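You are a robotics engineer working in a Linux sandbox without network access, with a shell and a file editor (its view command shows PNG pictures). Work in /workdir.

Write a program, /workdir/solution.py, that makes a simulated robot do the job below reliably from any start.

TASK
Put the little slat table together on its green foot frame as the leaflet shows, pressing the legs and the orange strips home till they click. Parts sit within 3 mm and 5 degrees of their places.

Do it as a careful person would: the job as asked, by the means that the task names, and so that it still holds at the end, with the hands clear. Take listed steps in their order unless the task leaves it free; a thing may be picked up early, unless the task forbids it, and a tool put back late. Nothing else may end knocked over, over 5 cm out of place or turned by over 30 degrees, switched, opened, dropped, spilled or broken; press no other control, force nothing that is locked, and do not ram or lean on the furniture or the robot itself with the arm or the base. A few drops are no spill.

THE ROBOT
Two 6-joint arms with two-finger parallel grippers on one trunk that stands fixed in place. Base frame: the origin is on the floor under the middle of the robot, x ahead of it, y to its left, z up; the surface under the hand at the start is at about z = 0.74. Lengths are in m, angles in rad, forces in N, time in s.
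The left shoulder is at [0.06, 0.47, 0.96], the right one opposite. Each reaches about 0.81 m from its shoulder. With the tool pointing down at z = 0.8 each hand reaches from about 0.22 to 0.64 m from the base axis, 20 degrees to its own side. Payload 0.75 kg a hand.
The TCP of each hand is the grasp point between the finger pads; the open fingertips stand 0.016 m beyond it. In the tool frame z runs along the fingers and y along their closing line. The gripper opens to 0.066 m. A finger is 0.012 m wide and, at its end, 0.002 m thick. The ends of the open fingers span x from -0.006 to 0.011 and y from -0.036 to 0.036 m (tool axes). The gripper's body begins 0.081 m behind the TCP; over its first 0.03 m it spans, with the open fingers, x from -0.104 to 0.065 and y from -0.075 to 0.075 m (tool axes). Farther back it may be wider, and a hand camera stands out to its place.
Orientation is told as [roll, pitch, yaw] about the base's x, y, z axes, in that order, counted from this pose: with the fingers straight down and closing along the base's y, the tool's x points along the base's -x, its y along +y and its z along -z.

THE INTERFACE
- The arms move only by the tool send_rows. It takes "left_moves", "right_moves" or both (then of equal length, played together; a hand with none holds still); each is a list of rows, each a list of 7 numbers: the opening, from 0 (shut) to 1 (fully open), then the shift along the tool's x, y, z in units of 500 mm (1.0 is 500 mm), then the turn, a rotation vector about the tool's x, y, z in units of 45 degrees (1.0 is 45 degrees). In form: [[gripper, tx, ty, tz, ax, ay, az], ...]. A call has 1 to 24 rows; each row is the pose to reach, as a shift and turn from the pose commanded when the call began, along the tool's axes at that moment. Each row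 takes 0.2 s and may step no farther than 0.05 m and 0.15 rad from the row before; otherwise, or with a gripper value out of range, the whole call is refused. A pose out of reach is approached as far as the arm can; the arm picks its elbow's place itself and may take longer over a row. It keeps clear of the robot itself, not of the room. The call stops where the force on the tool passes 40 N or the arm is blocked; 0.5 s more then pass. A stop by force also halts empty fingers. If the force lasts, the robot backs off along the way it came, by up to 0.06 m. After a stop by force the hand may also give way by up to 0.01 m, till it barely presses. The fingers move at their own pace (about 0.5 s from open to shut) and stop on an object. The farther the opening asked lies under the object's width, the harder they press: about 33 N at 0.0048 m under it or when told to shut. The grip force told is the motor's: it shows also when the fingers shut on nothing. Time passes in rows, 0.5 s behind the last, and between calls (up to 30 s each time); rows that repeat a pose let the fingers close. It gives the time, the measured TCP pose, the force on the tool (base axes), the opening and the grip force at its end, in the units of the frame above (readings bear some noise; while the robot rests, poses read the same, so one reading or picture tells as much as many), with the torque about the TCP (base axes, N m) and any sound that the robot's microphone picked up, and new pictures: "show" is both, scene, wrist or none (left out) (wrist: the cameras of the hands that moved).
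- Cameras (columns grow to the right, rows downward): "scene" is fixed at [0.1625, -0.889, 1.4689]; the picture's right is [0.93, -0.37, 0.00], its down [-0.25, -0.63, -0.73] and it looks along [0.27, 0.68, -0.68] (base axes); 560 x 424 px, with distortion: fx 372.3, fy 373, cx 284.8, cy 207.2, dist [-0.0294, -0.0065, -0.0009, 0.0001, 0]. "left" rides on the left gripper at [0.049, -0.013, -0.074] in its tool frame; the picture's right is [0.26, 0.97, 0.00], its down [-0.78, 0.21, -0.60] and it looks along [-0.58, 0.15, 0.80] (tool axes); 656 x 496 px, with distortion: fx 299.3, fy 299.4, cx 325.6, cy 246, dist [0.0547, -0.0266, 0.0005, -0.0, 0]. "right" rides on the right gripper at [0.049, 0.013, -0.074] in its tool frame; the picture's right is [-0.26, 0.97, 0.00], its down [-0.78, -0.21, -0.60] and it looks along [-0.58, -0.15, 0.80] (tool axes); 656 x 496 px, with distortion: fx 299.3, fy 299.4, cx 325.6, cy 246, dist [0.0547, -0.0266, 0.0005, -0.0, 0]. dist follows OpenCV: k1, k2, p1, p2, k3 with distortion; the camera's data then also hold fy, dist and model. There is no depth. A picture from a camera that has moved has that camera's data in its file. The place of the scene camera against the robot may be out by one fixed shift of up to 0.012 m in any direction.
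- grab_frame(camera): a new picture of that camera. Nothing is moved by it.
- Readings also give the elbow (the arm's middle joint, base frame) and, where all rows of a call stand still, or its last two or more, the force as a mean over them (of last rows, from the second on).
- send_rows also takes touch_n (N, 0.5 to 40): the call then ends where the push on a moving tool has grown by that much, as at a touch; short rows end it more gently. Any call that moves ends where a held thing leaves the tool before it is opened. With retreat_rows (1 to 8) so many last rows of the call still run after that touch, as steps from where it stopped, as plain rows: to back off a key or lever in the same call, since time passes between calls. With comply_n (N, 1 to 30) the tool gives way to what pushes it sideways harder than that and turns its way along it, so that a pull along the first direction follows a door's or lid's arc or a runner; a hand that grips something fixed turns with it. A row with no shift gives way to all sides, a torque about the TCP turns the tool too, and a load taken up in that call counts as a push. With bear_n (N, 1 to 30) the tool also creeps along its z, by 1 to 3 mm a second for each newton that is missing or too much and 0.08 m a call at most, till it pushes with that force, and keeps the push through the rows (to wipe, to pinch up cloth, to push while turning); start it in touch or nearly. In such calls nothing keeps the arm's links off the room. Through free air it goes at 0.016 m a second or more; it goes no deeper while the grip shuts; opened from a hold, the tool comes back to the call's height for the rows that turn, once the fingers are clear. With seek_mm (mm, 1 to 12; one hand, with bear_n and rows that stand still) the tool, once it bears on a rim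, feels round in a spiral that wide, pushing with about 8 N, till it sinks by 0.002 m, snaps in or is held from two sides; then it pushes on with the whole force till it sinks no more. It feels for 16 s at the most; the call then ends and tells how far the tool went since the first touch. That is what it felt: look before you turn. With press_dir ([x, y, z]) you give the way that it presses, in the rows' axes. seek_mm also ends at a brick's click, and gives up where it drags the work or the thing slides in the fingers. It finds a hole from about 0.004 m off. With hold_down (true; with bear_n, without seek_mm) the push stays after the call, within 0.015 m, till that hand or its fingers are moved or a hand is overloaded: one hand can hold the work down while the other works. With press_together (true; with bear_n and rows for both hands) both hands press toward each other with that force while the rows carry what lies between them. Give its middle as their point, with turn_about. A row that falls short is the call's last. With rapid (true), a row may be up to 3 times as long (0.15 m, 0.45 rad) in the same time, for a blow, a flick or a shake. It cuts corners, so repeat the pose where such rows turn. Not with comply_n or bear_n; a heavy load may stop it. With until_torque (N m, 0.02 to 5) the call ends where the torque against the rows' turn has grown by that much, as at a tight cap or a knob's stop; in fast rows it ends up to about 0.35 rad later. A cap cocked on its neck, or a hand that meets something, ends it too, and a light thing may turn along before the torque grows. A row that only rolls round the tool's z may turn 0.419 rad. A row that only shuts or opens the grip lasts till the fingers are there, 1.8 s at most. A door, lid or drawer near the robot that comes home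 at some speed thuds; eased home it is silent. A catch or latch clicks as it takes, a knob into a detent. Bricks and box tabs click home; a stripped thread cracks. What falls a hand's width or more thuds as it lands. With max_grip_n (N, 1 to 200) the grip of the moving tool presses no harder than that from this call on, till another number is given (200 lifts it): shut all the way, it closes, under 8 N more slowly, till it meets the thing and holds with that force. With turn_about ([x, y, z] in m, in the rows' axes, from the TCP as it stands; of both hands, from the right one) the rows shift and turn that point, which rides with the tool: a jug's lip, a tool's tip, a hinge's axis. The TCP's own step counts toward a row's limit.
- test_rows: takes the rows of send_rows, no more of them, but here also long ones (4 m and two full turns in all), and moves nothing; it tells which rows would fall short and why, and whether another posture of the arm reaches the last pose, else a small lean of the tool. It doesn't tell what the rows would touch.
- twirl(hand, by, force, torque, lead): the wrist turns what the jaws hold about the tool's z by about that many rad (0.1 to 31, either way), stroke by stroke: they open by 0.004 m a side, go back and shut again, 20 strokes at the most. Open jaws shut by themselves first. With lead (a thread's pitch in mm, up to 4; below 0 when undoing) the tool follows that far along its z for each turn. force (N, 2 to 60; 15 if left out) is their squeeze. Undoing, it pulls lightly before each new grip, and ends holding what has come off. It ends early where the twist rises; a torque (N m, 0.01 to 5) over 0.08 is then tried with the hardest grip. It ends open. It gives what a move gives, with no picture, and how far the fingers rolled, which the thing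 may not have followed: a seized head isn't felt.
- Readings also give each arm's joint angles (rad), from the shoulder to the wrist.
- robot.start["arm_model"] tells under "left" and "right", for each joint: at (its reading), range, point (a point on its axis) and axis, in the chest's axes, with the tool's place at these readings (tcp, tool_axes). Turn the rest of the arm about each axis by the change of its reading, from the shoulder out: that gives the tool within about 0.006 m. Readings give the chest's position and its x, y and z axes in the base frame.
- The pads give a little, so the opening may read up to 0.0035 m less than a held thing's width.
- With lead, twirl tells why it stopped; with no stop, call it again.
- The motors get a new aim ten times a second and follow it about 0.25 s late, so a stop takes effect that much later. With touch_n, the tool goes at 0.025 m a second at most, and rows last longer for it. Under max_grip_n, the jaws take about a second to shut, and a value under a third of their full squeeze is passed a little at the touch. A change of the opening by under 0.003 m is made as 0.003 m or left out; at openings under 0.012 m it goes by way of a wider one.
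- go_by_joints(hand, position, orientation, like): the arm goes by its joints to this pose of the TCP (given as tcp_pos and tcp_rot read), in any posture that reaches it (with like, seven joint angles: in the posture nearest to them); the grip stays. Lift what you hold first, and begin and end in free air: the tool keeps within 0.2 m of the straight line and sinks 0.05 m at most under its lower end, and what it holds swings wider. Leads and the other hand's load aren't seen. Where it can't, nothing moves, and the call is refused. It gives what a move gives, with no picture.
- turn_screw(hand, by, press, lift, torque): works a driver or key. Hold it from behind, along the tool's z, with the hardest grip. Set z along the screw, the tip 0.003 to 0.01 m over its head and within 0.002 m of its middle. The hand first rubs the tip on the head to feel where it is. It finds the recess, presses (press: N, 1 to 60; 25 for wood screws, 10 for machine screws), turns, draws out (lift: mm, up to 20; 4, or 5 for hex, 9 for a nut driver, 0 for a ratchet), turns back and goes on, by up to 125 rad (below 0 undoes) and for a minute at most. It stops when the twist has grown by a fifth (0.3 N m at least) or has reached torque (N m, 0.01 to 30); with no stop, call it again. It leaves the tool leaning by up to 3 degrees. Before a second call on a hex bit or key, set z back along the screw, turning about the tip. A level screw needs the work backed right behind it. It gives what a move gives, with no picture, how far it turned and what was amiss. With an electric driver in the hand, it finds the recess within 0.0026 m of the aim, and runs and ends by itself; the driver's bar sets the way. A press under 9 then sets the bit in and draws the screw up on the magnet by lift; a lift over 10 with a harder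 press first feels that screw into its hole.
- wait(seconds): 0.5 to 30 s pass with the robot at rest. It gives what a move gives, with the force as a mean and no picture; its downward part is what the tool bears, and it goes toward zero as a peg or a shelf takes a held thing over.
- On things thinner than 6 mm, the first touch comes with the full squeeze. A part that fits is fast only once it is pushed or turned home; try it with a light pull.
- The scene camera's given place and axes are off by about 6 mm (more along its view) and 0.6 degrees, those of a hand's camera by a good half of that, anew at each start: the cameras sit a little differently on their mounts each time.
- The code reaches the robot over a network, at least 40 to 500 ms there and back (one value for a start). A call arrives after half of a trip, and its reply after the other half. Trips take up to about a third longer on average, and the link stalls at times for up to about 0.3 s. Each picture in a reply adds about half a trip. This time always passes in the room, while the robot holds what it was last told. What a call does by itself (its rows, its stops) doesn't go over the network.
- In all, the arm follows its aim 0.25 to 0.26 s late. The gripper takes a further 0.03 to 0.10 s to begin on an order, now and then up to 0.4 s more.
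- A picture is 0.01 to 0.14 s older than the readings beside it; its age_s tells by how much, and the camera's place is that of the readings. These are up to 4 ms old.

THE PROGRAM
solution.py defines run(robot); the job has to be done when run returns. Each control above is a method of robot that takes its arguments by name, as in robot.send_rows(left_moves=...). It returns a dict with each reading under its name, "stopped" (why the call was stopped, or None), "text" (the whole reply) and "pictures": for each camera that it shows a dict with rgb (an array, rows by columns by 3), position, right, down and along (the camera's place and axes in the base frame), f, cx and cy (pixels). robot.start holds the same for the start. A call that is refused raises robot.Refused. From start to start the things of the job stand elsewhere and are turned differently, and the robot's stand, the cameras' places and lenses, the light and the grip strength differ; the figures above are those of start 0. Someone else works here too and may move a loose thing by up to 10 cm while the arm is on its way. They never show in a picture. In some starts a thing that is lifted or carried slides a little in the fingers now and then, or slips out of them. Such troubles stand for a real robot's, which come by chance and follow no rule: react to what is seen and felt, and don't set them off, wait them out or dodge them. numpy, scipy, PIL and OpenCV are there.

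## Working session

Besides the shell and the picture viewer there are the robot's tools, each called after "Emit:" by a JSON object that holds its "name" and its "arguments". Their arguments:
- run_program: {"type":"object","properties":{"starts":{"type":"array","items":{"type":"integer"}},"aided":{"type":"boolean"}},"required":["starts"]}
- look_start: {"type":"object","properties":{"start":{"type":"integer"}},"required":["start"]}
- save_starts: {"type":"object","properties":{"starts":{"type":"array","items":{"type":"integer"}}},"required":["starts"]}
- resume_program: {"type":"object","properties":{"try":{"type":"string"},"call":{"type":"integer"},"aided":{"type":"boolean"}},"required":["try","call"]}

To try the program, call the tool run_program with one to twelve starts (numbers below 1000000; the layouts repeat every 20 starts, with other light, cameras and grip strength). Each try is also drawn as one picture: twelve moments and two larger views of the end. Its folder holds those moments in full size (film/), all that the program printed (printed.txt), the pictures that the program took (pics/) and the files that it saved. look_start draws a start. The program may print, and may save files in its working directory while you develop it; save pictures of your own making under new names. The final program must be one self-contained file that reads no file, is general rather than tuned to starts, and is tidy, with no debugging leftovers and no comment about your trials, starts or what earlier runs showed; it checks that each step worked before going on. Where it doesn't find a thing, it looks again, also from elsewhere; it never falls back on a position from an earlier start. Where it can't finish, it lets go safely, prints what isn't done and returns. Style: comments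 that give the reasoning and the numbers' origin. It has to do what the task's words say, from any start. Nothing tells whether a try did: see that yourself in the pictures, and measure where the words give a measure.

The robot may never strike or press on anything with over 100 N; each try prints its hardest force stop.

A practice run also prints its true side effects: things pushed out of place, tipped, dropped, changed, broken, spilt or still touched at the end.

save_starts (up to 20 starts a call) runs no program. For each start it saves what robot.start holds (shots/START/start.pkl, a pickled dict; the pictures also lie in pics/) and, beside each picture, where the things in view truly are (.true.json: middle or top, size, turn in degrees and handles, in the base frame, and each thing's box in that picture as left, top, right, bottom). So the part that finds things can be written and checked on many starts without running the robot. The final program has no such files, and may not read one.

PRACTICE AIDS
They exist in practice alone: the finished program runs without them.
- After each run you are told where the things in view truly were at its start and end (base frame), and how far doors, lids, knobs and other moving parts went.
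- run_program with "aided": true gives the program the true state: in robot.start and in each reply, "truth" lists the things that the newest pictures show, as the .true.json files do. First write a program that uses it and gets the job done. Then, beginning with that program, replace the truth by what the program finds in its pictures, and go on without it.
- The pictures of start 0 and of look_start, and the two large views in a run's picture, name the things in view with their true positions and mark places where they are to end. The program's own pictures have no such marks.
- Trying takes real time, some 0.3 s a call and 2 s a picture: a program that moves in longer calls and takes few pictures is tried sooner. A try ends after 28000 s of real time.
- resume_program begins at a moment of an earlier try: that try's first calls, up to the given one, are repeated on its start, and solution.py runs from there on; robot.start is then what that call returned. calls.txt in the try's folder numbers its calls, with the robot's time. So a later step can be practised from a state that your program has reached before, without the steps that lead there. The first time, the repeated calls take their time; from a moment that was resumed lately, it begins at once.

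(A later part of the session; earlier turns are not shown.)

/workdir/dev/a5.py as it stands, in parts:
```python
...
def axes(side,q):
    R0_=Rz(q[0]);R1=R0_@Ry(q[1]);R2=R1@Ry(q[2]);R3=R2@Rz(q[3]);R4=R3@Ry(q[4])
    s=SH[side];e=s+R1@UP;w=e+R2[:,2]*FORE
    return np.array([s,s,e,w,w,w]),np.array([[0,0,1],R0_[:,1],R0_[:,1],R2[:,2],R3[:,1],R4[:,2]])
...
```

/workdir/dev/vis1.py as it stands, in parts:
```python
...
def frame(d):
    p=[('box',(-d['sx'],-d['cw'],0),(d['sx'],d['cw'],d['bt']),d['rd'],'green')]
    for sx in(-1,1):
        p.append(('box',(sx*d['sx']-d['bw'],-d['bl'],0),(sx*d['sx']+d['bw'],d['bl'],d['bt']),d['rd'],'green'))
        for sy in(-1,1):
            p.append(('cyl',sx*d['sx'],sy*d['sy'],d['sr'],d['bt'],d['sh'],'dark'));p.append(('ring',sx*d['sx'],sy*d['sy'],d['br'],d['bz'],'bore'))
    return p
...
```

View /workdir/v/a.png

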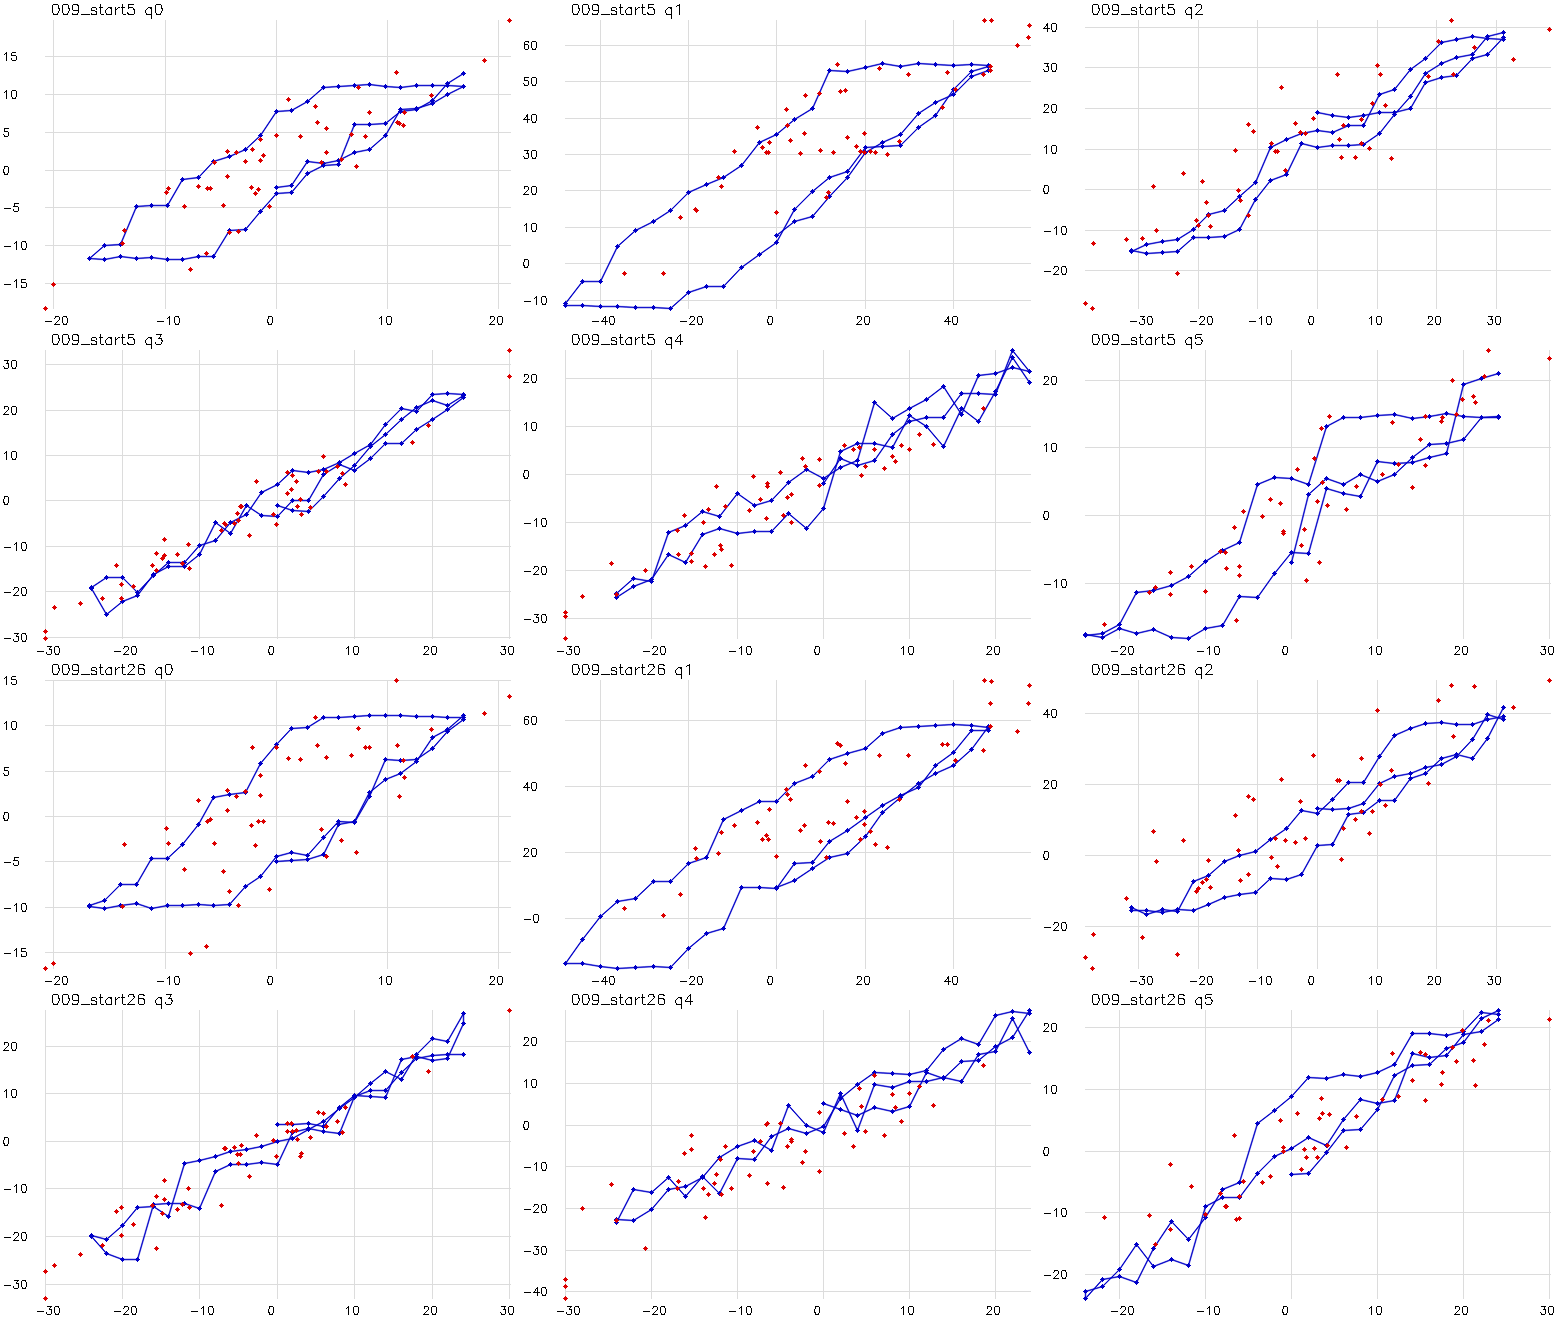

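```bash
mkdir -p /workdir/dev/p; cd /workdir/dev/p; cat > a_geo.py <<'EOF'
import itertools
from dataclasses import dataclass, replace

import cv2
import numpy as np
from scipy.optimize import least_squares
from scipy.spatial.transform import Rotation

MM = 0.001
DEG = np.pi / 180
AXES = np.eye(3)


class Trouble(Exception):
    """A step did not work."""


# ---------------------------------------------------------------- poses (4 x 4 matrices)

def pose(rotation=AXES, position=(0, 0, 0)):
    out = np.eye(4)
    out[:3, :3], out[:3, 3] = rotation, position
    return out


def about_y(angle):
    c, s = np.cos(angle), np.sin(angle)
    return np.array([[c, 0, s], [0, 1, 0], [-s, 0, c]])


def about_z(angle):
    c, s = np.cos(angle), np.sin(angle)
    return np.array([[c, -s, 0], [s, c, 0], [0, 0, 1]])


def at(x=0.0, y=0.0, z=0.0, yaw=0.0):
    return pose(about_z(yaw), (x, y, z))


def inverse(a):
    return pose(a[:3, :3].T, -a[:3, :3].T @ a[:3, 3])


def carry(a, points):
    return np.asarray(points) @ a[:3, :3].T + a[:3, 3]


def twist(six):
    """The pose made of a shift and a rotation vector."""
    return pose(cv2.Rodrigues(np.array(six[3:6], float))[0], six[:3])


def untwist(a):
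    return np.r_[a[:3, 3], Rotation.from_matrix(a[:3, :3]).as_rotvec()]


def gap(a, b):
    """Shift and turn that lead from pose a to pose b, along the base's axes."""
    return untwist(pose(b[:3, :3] @ a[:3, :3].T, b[:3, 3] - a[:3, 3]))


def heading(a):
    return np.arctan2(a[1, 0], a[0, 0])


def levelled(a):
    return at(*a[:3, 3], heading(a))


def ramp(value, low, high):
    return np.clip((value - low) / (high - low), 0, 1)


EOF
cat > b_shapes.py <<'EOF'
# ---------------------------------------------------------------- shapes
# A model is a list of shapes. A shape tells the edges it shows to an eye, where a sight line runs
# through it, and how far points lie from it, all in its own frame. An edge is (points, direction
# along it, direction out of the shape, cue, size); the cue names what tells inside from outside.

def circle(angles):
    out = np.c_[np.cos(angles), np.sin(angles), np.zeros(len(angles))]
    return out, np.c_[-out[:, 1], out[:, 0], out[:, 2]]


@dataclass(frozen=True)
class Box:
    """Stands on its pose, centred in x and y."""
    place: np.ndarray
    size: tuple
    cue: str = ""
    rounding: float = 0.0

    def corners(self):
        x, y, z = self.size
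        return np.array([[-x / 2, -y / 2, 0], [x / 2, y / 2, z]])

    def edges(self, eye):
        ends = self.corners()
        faces = (eye < ends[0], eye > ends[1])
        for along, i, j in ((0, 1, 2), (1, 0, 2)):
            count = max(6, int(self.size[along] / (4 * MM)))
            for side, top in itertools.product((0, 1), (0, 1)):
                if not (faces[side][i] or faces[top][j]):
                    continue
                points = np.empty((count, 3))
                points[:, along] = np.linspace(ends[0, along] + 3 * MM, ends[1, along] - 3 * MM, count)
                points[:, i], points[:, j] = ends[side, i], ends[top, j]
                out = AXES[i] * (2 * side - 1) + AXES[j] * (2 * top - 1)
                if faces[side][i] and faces[top][j]:
                    # The crease between the lit top and a side: a rounded one shows at its middle.
                    yield points - 0.3 * self.rounding * out, AXES[along], out * [1, 1, -1], "crease", 3 * MM
                else:
                    graze = np.cross(AXES[along], points[0] - eye)
                    graze *= np.sign(graze @ out) / np.linalg.norm(graze)
                    # A lower edge lies in the thing's own shadow: it is trusted only when it is
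                    # seen so steeply that the side above it shrinks to a line.
                    cue = self.cue if top or abs(graze[2]) < 0.12 else "under " + self.cue
                    yield points + self.rounding * (graze - out), AXES[along], out, cue, 1.0

    def crossing(self, eye, rays):
        inset = 0.3 * MM + self.rounding / 2
        low, high = self.corners()
        a, b = (low + inset - eye) / rays, (high - inset - eye) / rays
        return np.minimum(a, b).max(1), np.maximum(a, b).min(1)

    def distance(self, points):
        low, high = self.corners()
        over = np.maximum(low - points, points - high)
        return np.linalg.norm(np.maximum(over, 0), axis=-1) + np.minimum(over.max(-1), 0)


@dataclass(frozen=True)
class Post:
    """An upright cylinder that stands on its pose. Its top may be chamfered."""
    place: np.ndarray
    radius: float
    height: float
    cue: str = ""
    chamfer: tuple = (0.0, 0.0)  # radius lost, height lost

    def edges(self, eye):
        away = np.hypot(eye[0], eye[1])
        front, half = np.arctan2(eye[1], eye[0]), np.arccos(min(1, self.radius / away))
        shaft = self.height - self.chamfer[1]
        if away > 2 * self.radius:
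            heights = np.linspace(0, shaft, 2 + max(4, int(shaft / (3 * MM))))[1:-1, None] * AXES[2]
            for out in circle(front + np.array([-half, half]))[0]:
                yield self.radius * out + heights, AXES[2], out, self.cue, self.radius / 2
        if self.cue != "metal":
            # Of a chamfered top, the rim that reaches farther from the eye makes the outline.
            steep = self.chamfer[0] * eye[2] > self.chamfer[1] * away
            radius, z = (self.radius, shaft) if steep else (self.radius - self.chamfer[0], self.height)
            out, along = circle(front + np.pi + np.linspace(-1, 1, 9))
            yield radius * out + z * AXES[2], along, out, self.cue, self.radius / 4

    def crossing(self, eye, rays):
        inset = 0.3 * MM + self.chamfer[0] / 2
        a, b = (rays[:, :2] ** 2).sum(1), rays[:, :2] @ eye[:2]
        root = np.sqrt(np.maximum(b * b - a * (eye[:2] @ eye[:2] - (self.radius - inset) ** 2), 0))
        low, high = (0.3 * MM - eye[2]) / rays[:, 2], (self.height - inset - eye[2]) / rays[:, 2]
        return (np.maximum((-b - root) / a, np.minimum(low, high)),
                np.minimum((-b + root) / a, np.maximum(low, high)))

    def distance(self, points):
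        radial = np.hypot(points[..., 0], points[..., 1]) - self.radius
        upright = np.maximum(-points[..., 2], points[..., 2] - self.height)
        return np.hypot(np.maximum(radial, 0), np.maximum(upright, 0)) + np.minimum(np.maximum(radial, upright), 0)


@dataclass(frozen=True)
class Ring:
    """A level circle: the rim of a hole, or the bright top of a peg or of a leg's shoulder."""
    place: np.ndarray
    radius: float
    cue: str

    def edges(self, eye):
        if eye[2] > 0.25 * np.linalg.norm(eye):
            out, along = circle(np.linspace(0, 2 * np.pi, 16, endpoint=False))
            yield self.radius * out, along, out, self.cue, min(self.radius, 4 * MM)


def moved(model, by):
    return [replace(shape, place=by @ shape.place) for shape in model]


def solids(model):
    return [shape for shape in model if not isinstance(shape, Ring)]


def unseen(model, eye, points):
    """Which points the model hides from the eye."""
    hidden = np.zeros(len(points), bool)
    for shape in solids(model):
        into = inverse(shape.place)
        origin = carry(into, eye)
        enter, leave = shape.crossing(origin, carry(into, points) - origin + 1e-9)
        hidden |= (enter < leave) & (enter < 1) & (leave > 0)
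    return hidden


def outline(model, eye):
    """All edge samples that face the eye, as arrays in the model's frame."""
    columns = [[], [], [], [], []]
    for shape in model:
        if shape.cue:
            turn = shape.place[:3, :3].T
            for points, along, out, cue, size in shape.edges(carry(inverse(shape.place), eye)):
                spread = np.zeros_like(points)
                items = (carry(shape.place, points), (along + spread) @ turn, (out + spread) @ turn,
                         [cue] * len(points), [size] * len(points))
                for column, item in zip(columns, items):
                    column.append(item)
    return [np.concatenate(column) for column in columns]


def clearance(points, model):
    """Least distance between the points (last but one axis) and the model."""
    return np.min([shape.distance(carry(inverse(shape.place), points)).min(-1) for shape in solids(model)], axis=0)


EOF
cat > c_vision.py <<'EOF'
# ---------------------------------------------------------------- pictures
# Colour cues run from 0 to 1 and use ratios, so that brightness hardly matters. The limits lie
# between the parts' colours: green (90, 170, 115), orange (230, 115, 60), pale wood (215, 175, 100),
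# dark wood (110, 72, 58) with greyer streaks, against a grey table.

def saturation(c):
    return (c[..., 0] - c[..., 2]) / (c[..., 0] + 8)


def redness(c):
    return (c[..., 0] - c[..., 1]) / (c[..., 0] + 8)


def brightness(c):
    return np.log(c.mean(-1) + 10)


def green(c):
    return ramp((c[..., 1] - np.maximum(c[..., 0], 0.9 * c[..., 2])) / (c[..., 1] + 12), 0.08, 0.28)


def orange(c):
    return ramp(saturation(c), 0.45, 0.62) * ramp(redness(c), 0.28, 0.40)


def pale(c):
    return ramp(saturation(c), 0.18, 0.36) * ramp(redness(c) / (np.abs(saturation(c)) + 0.01), 0.64, 0.54)


def brown(c):
    return (ramp(redness(c), 0.05, 0.15) * ramp(redness(c) / (np.abs(saturation(c)) + 0.01), 0.50, 0.60)
            * ramp(saturation(c), 0.66, 0.56))


CUES = {
    "green": green,
    "orange": orange,
    "pale": lambda c: pale(c) * brightness(c) / 2,
    "brown": lambda c: ramp(saturation(c), 0.0, 0.25),
    "crease": lambda c: 2 * brightness(c),
    "bright": lambda c: 1.5 * brightness(c),
    "hole": lambda c: -1.5 * brightness(c),
    "black": lambda c: -1.5 * brightness(c) - green(c),
    "finger": lambda c: -1.5 * brightness(c) - 2 * np.ptp(c, axis=-1) / (c.max(-1) + 20),
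}


class Picture:
    def __init__(self, data):
        self.rgb = np.asarray(data["rgb"], np.float32)
        self.focal = np.array([data["f"], data.get("fy", data["f"])])
        self.centre = np.array([data["cx"], data["cy"]])
        self.dist = np.array(data.get("dist", np.zeros(5)), float)
        self.covered = np.zeros(self.rgb.shape[:2], np.uint8)

    def project(self, points):
        """Pixels of points given in the camera's frame; what lies outside the view stays outside."""
        xy = np.clip(points[..., :2] / np.maximum(points[..., 2:], 1e-3), -1.6, 1.6)
        x, y = xy[..., 0], xy[..., 1]
        k1, k2, p1, p2, k3 = self.dist
        square = np.minimum(x * x + y * y, 2.2)
        gain = 1 + square * (k1 + square * (k2 + square * k3))
        return np.stack([x * gain + 2 * p1 * x * y + p2 * (square + 2 * x * x),
                         y * gain + 2 * p2 * x * y + p1 * (square + 2 * y * y)], -1) * self.focal + self.centre

    def colours(self, pixels):
        return cv2.remap(self.rgb, pixels.astype(np.float32), None, cv2.INTER_LINEAR, borderMode=cv2.BORDER_REPLICATE)

    def shows(self, points):
        """Which points lie inside the picture and are not covered."""
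        limit = np.array(self.covered.shape[::-1]) - 4
        pixels = self.project(points)
        index = np.clip(pixels, 0, limit).astype(int)
        return ((points[..., 2] > 0.02) & (pixels > 3).all(-1) & (pixels < limit).all(-1)
                & (self.covered[index[..., 1], index[..., 0]] == 0))

    def cover(self, corners):
        """Leaves out of account what lies behind the convex body with these corners (camera's frame)."""
        share = np.linspace(0, 1, 9)[:, None, None, None]
        points = (corners[:, None] * share + corners[None] * (1 - share)).reshape(-1, 3)
        points = points[points[:, 2] > 0.004]
        if len(points):
            pixels = points[:, :2] / points[:, 2:] * self.focal * 1.015 + self.centre  # 1.015: the lens's mean bulge
            hull = cv2.convexHull(np.round(pixels).astype(np.int32))
            cv2.fillConvexPoly(self.covered, hull, 1)
            cv2.polylines(self.covered, [hull], True, 1, 9)

    def steps(self, pixels, normals, cues, reach):
        """The three likeliest edges on each pixel's normal, as offsets and merits (0 to 1)."""
        span = np.arange(-reach - 4, reach + 4.01, 0.5)
        line = pixels[:, None] + span[None, :, None] * normals[:, None]
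        aside = 0.8 * (normals[:, ::-1] * [-1, 1])[:, None]
        profile = (self.colours(line) + self.colours(line + aside) + self.colours(line - aside)) / 3

        def slide(values, kernel):
            return cv2.filter2D(values, -1, np.array([kernel], np.float32), borderType=cv2.BORDER_REPLICATE)

        # The cue says whether a step goes the right way; the colour's slope says exactly where it is.
        rightness = np.ones(profile.shape[:2], np.float32)
        for cue in set(cues) - {"metal"}:
            inside = CUES[cue.split()[-1]](profile[cues == cue])
            rightness[cues == cue] = slide(inside, [0.5] * 4 + [0] * 3 + [-0.5] * 4)
        slope = np.linalg.norm(slide(profile, np.array([-1, -2, -1.5, 0, 1.5, 2, 1]) / 4.5), axis=-1)
        before, here, after = slope[:, 6:-8], slope[:, 7:-7], slope[:, 8:-6]
        offsets = span[7:-7] + 0.5 * np.clip(0.5 * (before - after) / np.minimum(before - 2 * here + after, -1e-6), -0.5, 0.5)
        peak = (here > before) & (here >= after) & (here > 3)  # under 3 grey levels it is grain
        merits = peak * np.clip(rightness[:, 7:-7], 0, 1) * here / (here + 8)
        best = np.argsort(-merits * np.exp(-0.5 * (offsets / reach) ** 2), axis=1)[:, :3]
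        return np.take_along_axis(offsets, best, 1), np.take_along_axis(merits, best, 1)


@dataclass
class Fit:
    pose: np.ndarray         # of the model, in the camera's frame
    information: np.ndarray  # what the picture alone tells of a twist of that pose
    points: np.ndarray       # the edge samples in view, in the model's frame
    along: np.ndarray        # their directions
    found: np.ndarray        # which of them lie on an edge of the picture

    def share(self, which=slice(None)):
        """The part of the samples that was found; a handful of samples counts for little."""
        return self.found[which].sum() / (len(self.found[which]) + 3)


def fit_edges(picture, samples, guess, sigma, reach):
    """Moves a model till its edges lie on the picture's. `samples` gives the edge samples for an
    eye, `sigma` how far `guess` may be off (m and rad, model's axes), `reach` the first search (px)."""
    offset, prior = np.zeros(6), np.diag(np.asarray(sigma, float) ** -2)
    while True:
        last = reach <= 2
        current = guess @ twist(offset)
        edges = samples(inverse(current)[:3, 3])
        seen = carry(current, edges[0])
        use = picture.shows(seen) & (np.maximum(edges[4] * picture.focal[0] / np.abs(seen[:, 2]), 3) >= reach)
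        if reach < 6:
            use &= ~np.char.startswith(edges[3], "under") | (edges[3] == "under orange")
        points, along, out, cues = (column[use] for column in edges[:4])
        if len(points) < 6:
            if last:
                return Fit(current, np.zeros((6, 6)), points, along, np.zeros(len(points), bool))
            reach = max(2, reach / 2)
            continue
        pixels = picture.project(seen[use])
        normals = (picture.project(carry(current, points + 1e-4 * along)) - pixels)[:, ::-1] * [-1, 1]
        outward = picture.project(carry(current, points + 1e-4 * out)) - pixels
        normals *= (np.sign((normals * outward).sum(1)) / (np.linalg.norm(normals, axis=1) + 1e-12))[:, None]
        offsets, merits = picture.steps(pixels, normals, cues, reach)

        def across(six):
            return ((picture.project(carry(guess @ twist(six), points)) - pixels) * normals).sum(1)

        slopes = np.stack([(across(offset + 1e-6 * unit) - across(offset)) / 1e-6 for unit in np.eye(6)], 1)
        for width in np.array([0.6, 0.45, 0.3, 0.25, 0.25]) * reach:
            misses = across(offset)[:, None] - offsets
            weights = merits / (1 + (misses / width) ** 2) ** 2
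            pick = weights.argmax(1)[:, None]
            miss, weight, merit = (np.take_along_axis(a, pick, 1)[:, 0] for a in (misses, weights, merits))
            weight = weight / max(1, reach / 4) ** 2  # a sample counts as good to about 1 px at the end
            information = slopes.T @ (slopes * weight[:, None])
            offset = offset - np.linalg.solve(information + prior, slopes.T @ (weight * miss) + prior @ offset)
        if last:
            return Fit(guess @ twist(offset), information, points, along, (np.abs(miss) < 1) & (merit > 0.15))
        reach = max(2, reach / 2)


def fit_model(picture, model, guess, sigma, reach, screens=()):
    """Fits a model; `screens` are further shapes, in its frame, that may hide it."""
    def samples(eye):
        edges = outline(model, eye)
        free = ~unseen([*model, *screens], eye, edges[0])
        return [column[free] for column in edges]

    return fit_edges(picture, samples, guess, sigma, reach)


class TopView:
    """Pictures laid onto a level plane, for finding things by their colour and footprint."""
    CELL = 3 * MM

    def __init__(self, views, x_range, y_range, z):
        self.xs, self.ys = np.arange(*x_range, self.CELL), np.arange(*y_range, self.CELL)
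        grid = np.stack(np.meshgrid(self.xs, self.ys, [z], indexing="ij"), -1)[:, :, 0]
        self.rgb = np.zeros(grid.shape, np.float32)
        sharpest = np.zeros(grid.shape[:2])
        for picture, camera in views:
            seen = carry(inverse(camera), grid)
            sharpness = picture.shows(seen) * (camera[2, 3] - z) / np.linalg.norm(seen, axis=-1) ** 3
            better = sharpness > sharpest
            self.rgb[better] = picture.colours(picture.project(seen))[better]
            sharpest = np.maximum(sharpest, sharpness)
        self.known = (sharpest > 0).astype(np.float32)
        self.z = z

    def cells(self, place, model, margin):
        grid = np.stack(np.meshgrid(self.xs, self.ys, [0.0], indexing="ij"), -1)
        return clearance(grid, footprint(moved(model, place))) < margin

    def strike_out(self, place, model):
        """What has been recognised is no evidence for anything else."""
        self.rgb[self.cells(place, model, 5 * MM)] = 128

    def find(self, model, cue, yaws=np.arange(0, 180, 2) * DEG):
        """The best place for the model's footprint and its score: 1 when it is wholly seen, filled
        with the colour, and a 9 mm band round it is free of it."""
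        colour = cue(self.rgb) * self.known
        steps = np.arange(-52, 53) * self.CELL
        grid = np.stack(np.meshgrid(steps, steps, [0.0], indexing="ij"), -1)
        best = (-np.inf, None)
        for yaw in yaws:
            away = clearance(carry(at(yaw=-yaw), grid), footprint(model))
            inside, band = (away < -0.5 * MM).astype(np.float32), ((away > 2 * MM) & (away < 11 * MM)).astype(np.float32)
            score = (cv2.filter2D(2 * colour - self.known, -1, inside / inside.sum(), borderType=cv2.BORDER_CONSTANT)
                     - cv2.filter2D(colour, -1, band / band.sum(), borderType=cv2.BORDER_CONSTANT))
            i, j = np.unravel_index(score.argmax(), score.shape)
            if score[i, j] > best[0]:
                best = (float(score[i, j]), at(self.xs[i], self.ys[j], 0, yaw))
        return best


def footprint(model):
    """The model's boxes, drawn out far up and down."""
    return [Box(at(z=-2 - box.place[2, 3]) @ levelled(box.place), (*box.size[:2], 4.0)) for box in model if isinstance(box, Box)]


EOF
cat > d_parts.py <<'EOF'
# ---------------------------------------------------------------- the kit
# Sizes as measured in close-up pictures. Each part's frame lies in the middle of its underside,
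# with x along its length; the foot frame's x runs along its crossbar.

TABLE = 0.74
BAR_X, SOCKET_Y = 0.095, 0.068
PEGS = (np.arange(6) - 2.5) * 0.034
SOCKET_TOP = 0.034
LEG_BODY, SPIGOT = 0.090, 0.012
RAIL_BODY, PEG = 0.014, 0.014
SLAT_BODY = 0.008

FRAME = [Box(at(), (2 * BAR_X, 0.022, 0.012), "green", 2 * MM)]
for _x in (-BAR_X, BAR_X):
    FRAME.append(Box(at(_x), (0.026, 0.200, 0.012), "green", 2 * MM))
    for _y in (-SOCKET_Y, SOCKET_Y):
        FRAME.append(Post(at(_x, _y, 0.012), 0.012, SOCKET_TOP - 0.012, "black"))
        FRAME.append(Ring(at(_x, _y, SOCKET_TOP), 0.0087, "hole"))
LEG = [Post(at(), 0.008, LEG_BODY, "metal"), Ring(at(z=LEG_BODY), 0.008, "bright"),
       Post(at(z=LEG_BODY), 0.005, SPIGOT, "black", (1.5 * MM, 3 * MM))]
RAIL = [Box(at(), (0.204, 0.022, RAIL_BODY), "green")]
RAIL += [Ring(at(x, 0, RAIL_BODY), 0.0055, "hole") for x in (-SOCKET_Y, SOCKET_Y)]
RAIL += [Post(at(x, 0, RAIL_BODY), 0.0028, PEG) for x in PEGS]
RAIL += [Ring(at(x, 0, RAIL_BODY + PEG), 0.0018, "bright") for x in PEGS]
STRIP = [Box(at(), (0.204, 0.018, 0.012), "orange", 1.5 * MM)]
HOLDER = [Box(at(), (0.200, 0.055, 0.026), "pale")]


def slat(cue):
    return [Box(at(), (0.240, 0.030, SLAT_BODY), cue)] + [Ring(at(x, 0, SLAT_BODY), 0.0035, "hole") for x in (-BAR_X, BAR_X)]


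EOF
cd /workdir; cat > dev/dbg.py <<'EOF'
import json,pickle,sys,os
sys.path.insert(0,'/workdir/dev')
def load_parts(*names):
    g={'__name__':'sol'}
    import types;m=types.ModuleType('sol');sys.modules['sol']=m
    for n in names: exec(compile(open(f'/workdir/dev/p/{n}.py').read(),f'/workdir/dev/p/{n}.py','exec'),m.__dict__)
    return m
import numpy as np,cv2
np.set_printoptions(precision=2,suppress=True,linewidth=200)
def rawcam(S,d):
    R=np.c_[d['right'],d['down'],d['along']];u,_,v=np.linalg.svd(R);return S.pose(u@v,d['position'])
def overlay(S,pic,fits,sc=2,mask=True):
    im=cv2.resize(np.clip(pic.rgb[:,:,::-1],0,255).astype(np.uint8),None,fx=sc,fy=sc,interpolation=cv2.INTER_CUBIC)
    if mask: cv2.drawContours(im,cv2.findContours(cv2.resize(pic.covered,None,fx=sc,fy=sc,interpolation=cv2.INTER_NEAREST),cv2.RETR_LIST,cv2.CHAIN_APPROX_NONE)[0],-1,(255,200,0),1)
    for f in fits:
        if len(f.points)==0: continue
        for u,ok in zip(pic.project(S.carry(f.pose,f.points)),f.found): cv2.circle(im,tuple(np.round(((u+.5)*sc-.5)*8).astype(int)),int(6*sc),(255,0,255) if ok else (0,255,255),-1,cv2.LINE_AA,3)
    return im
def tile(ims,cols,out):
    ims=list(ims)
    while len(ims)%cols: ims.append(ims[0]*0)
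    cv2.imwrite(out,np.vstack([np.hstack(ims[i:i+cols]) for i in range(0,len(ims),cols)]))
EOF
```

```text
(no output)
```

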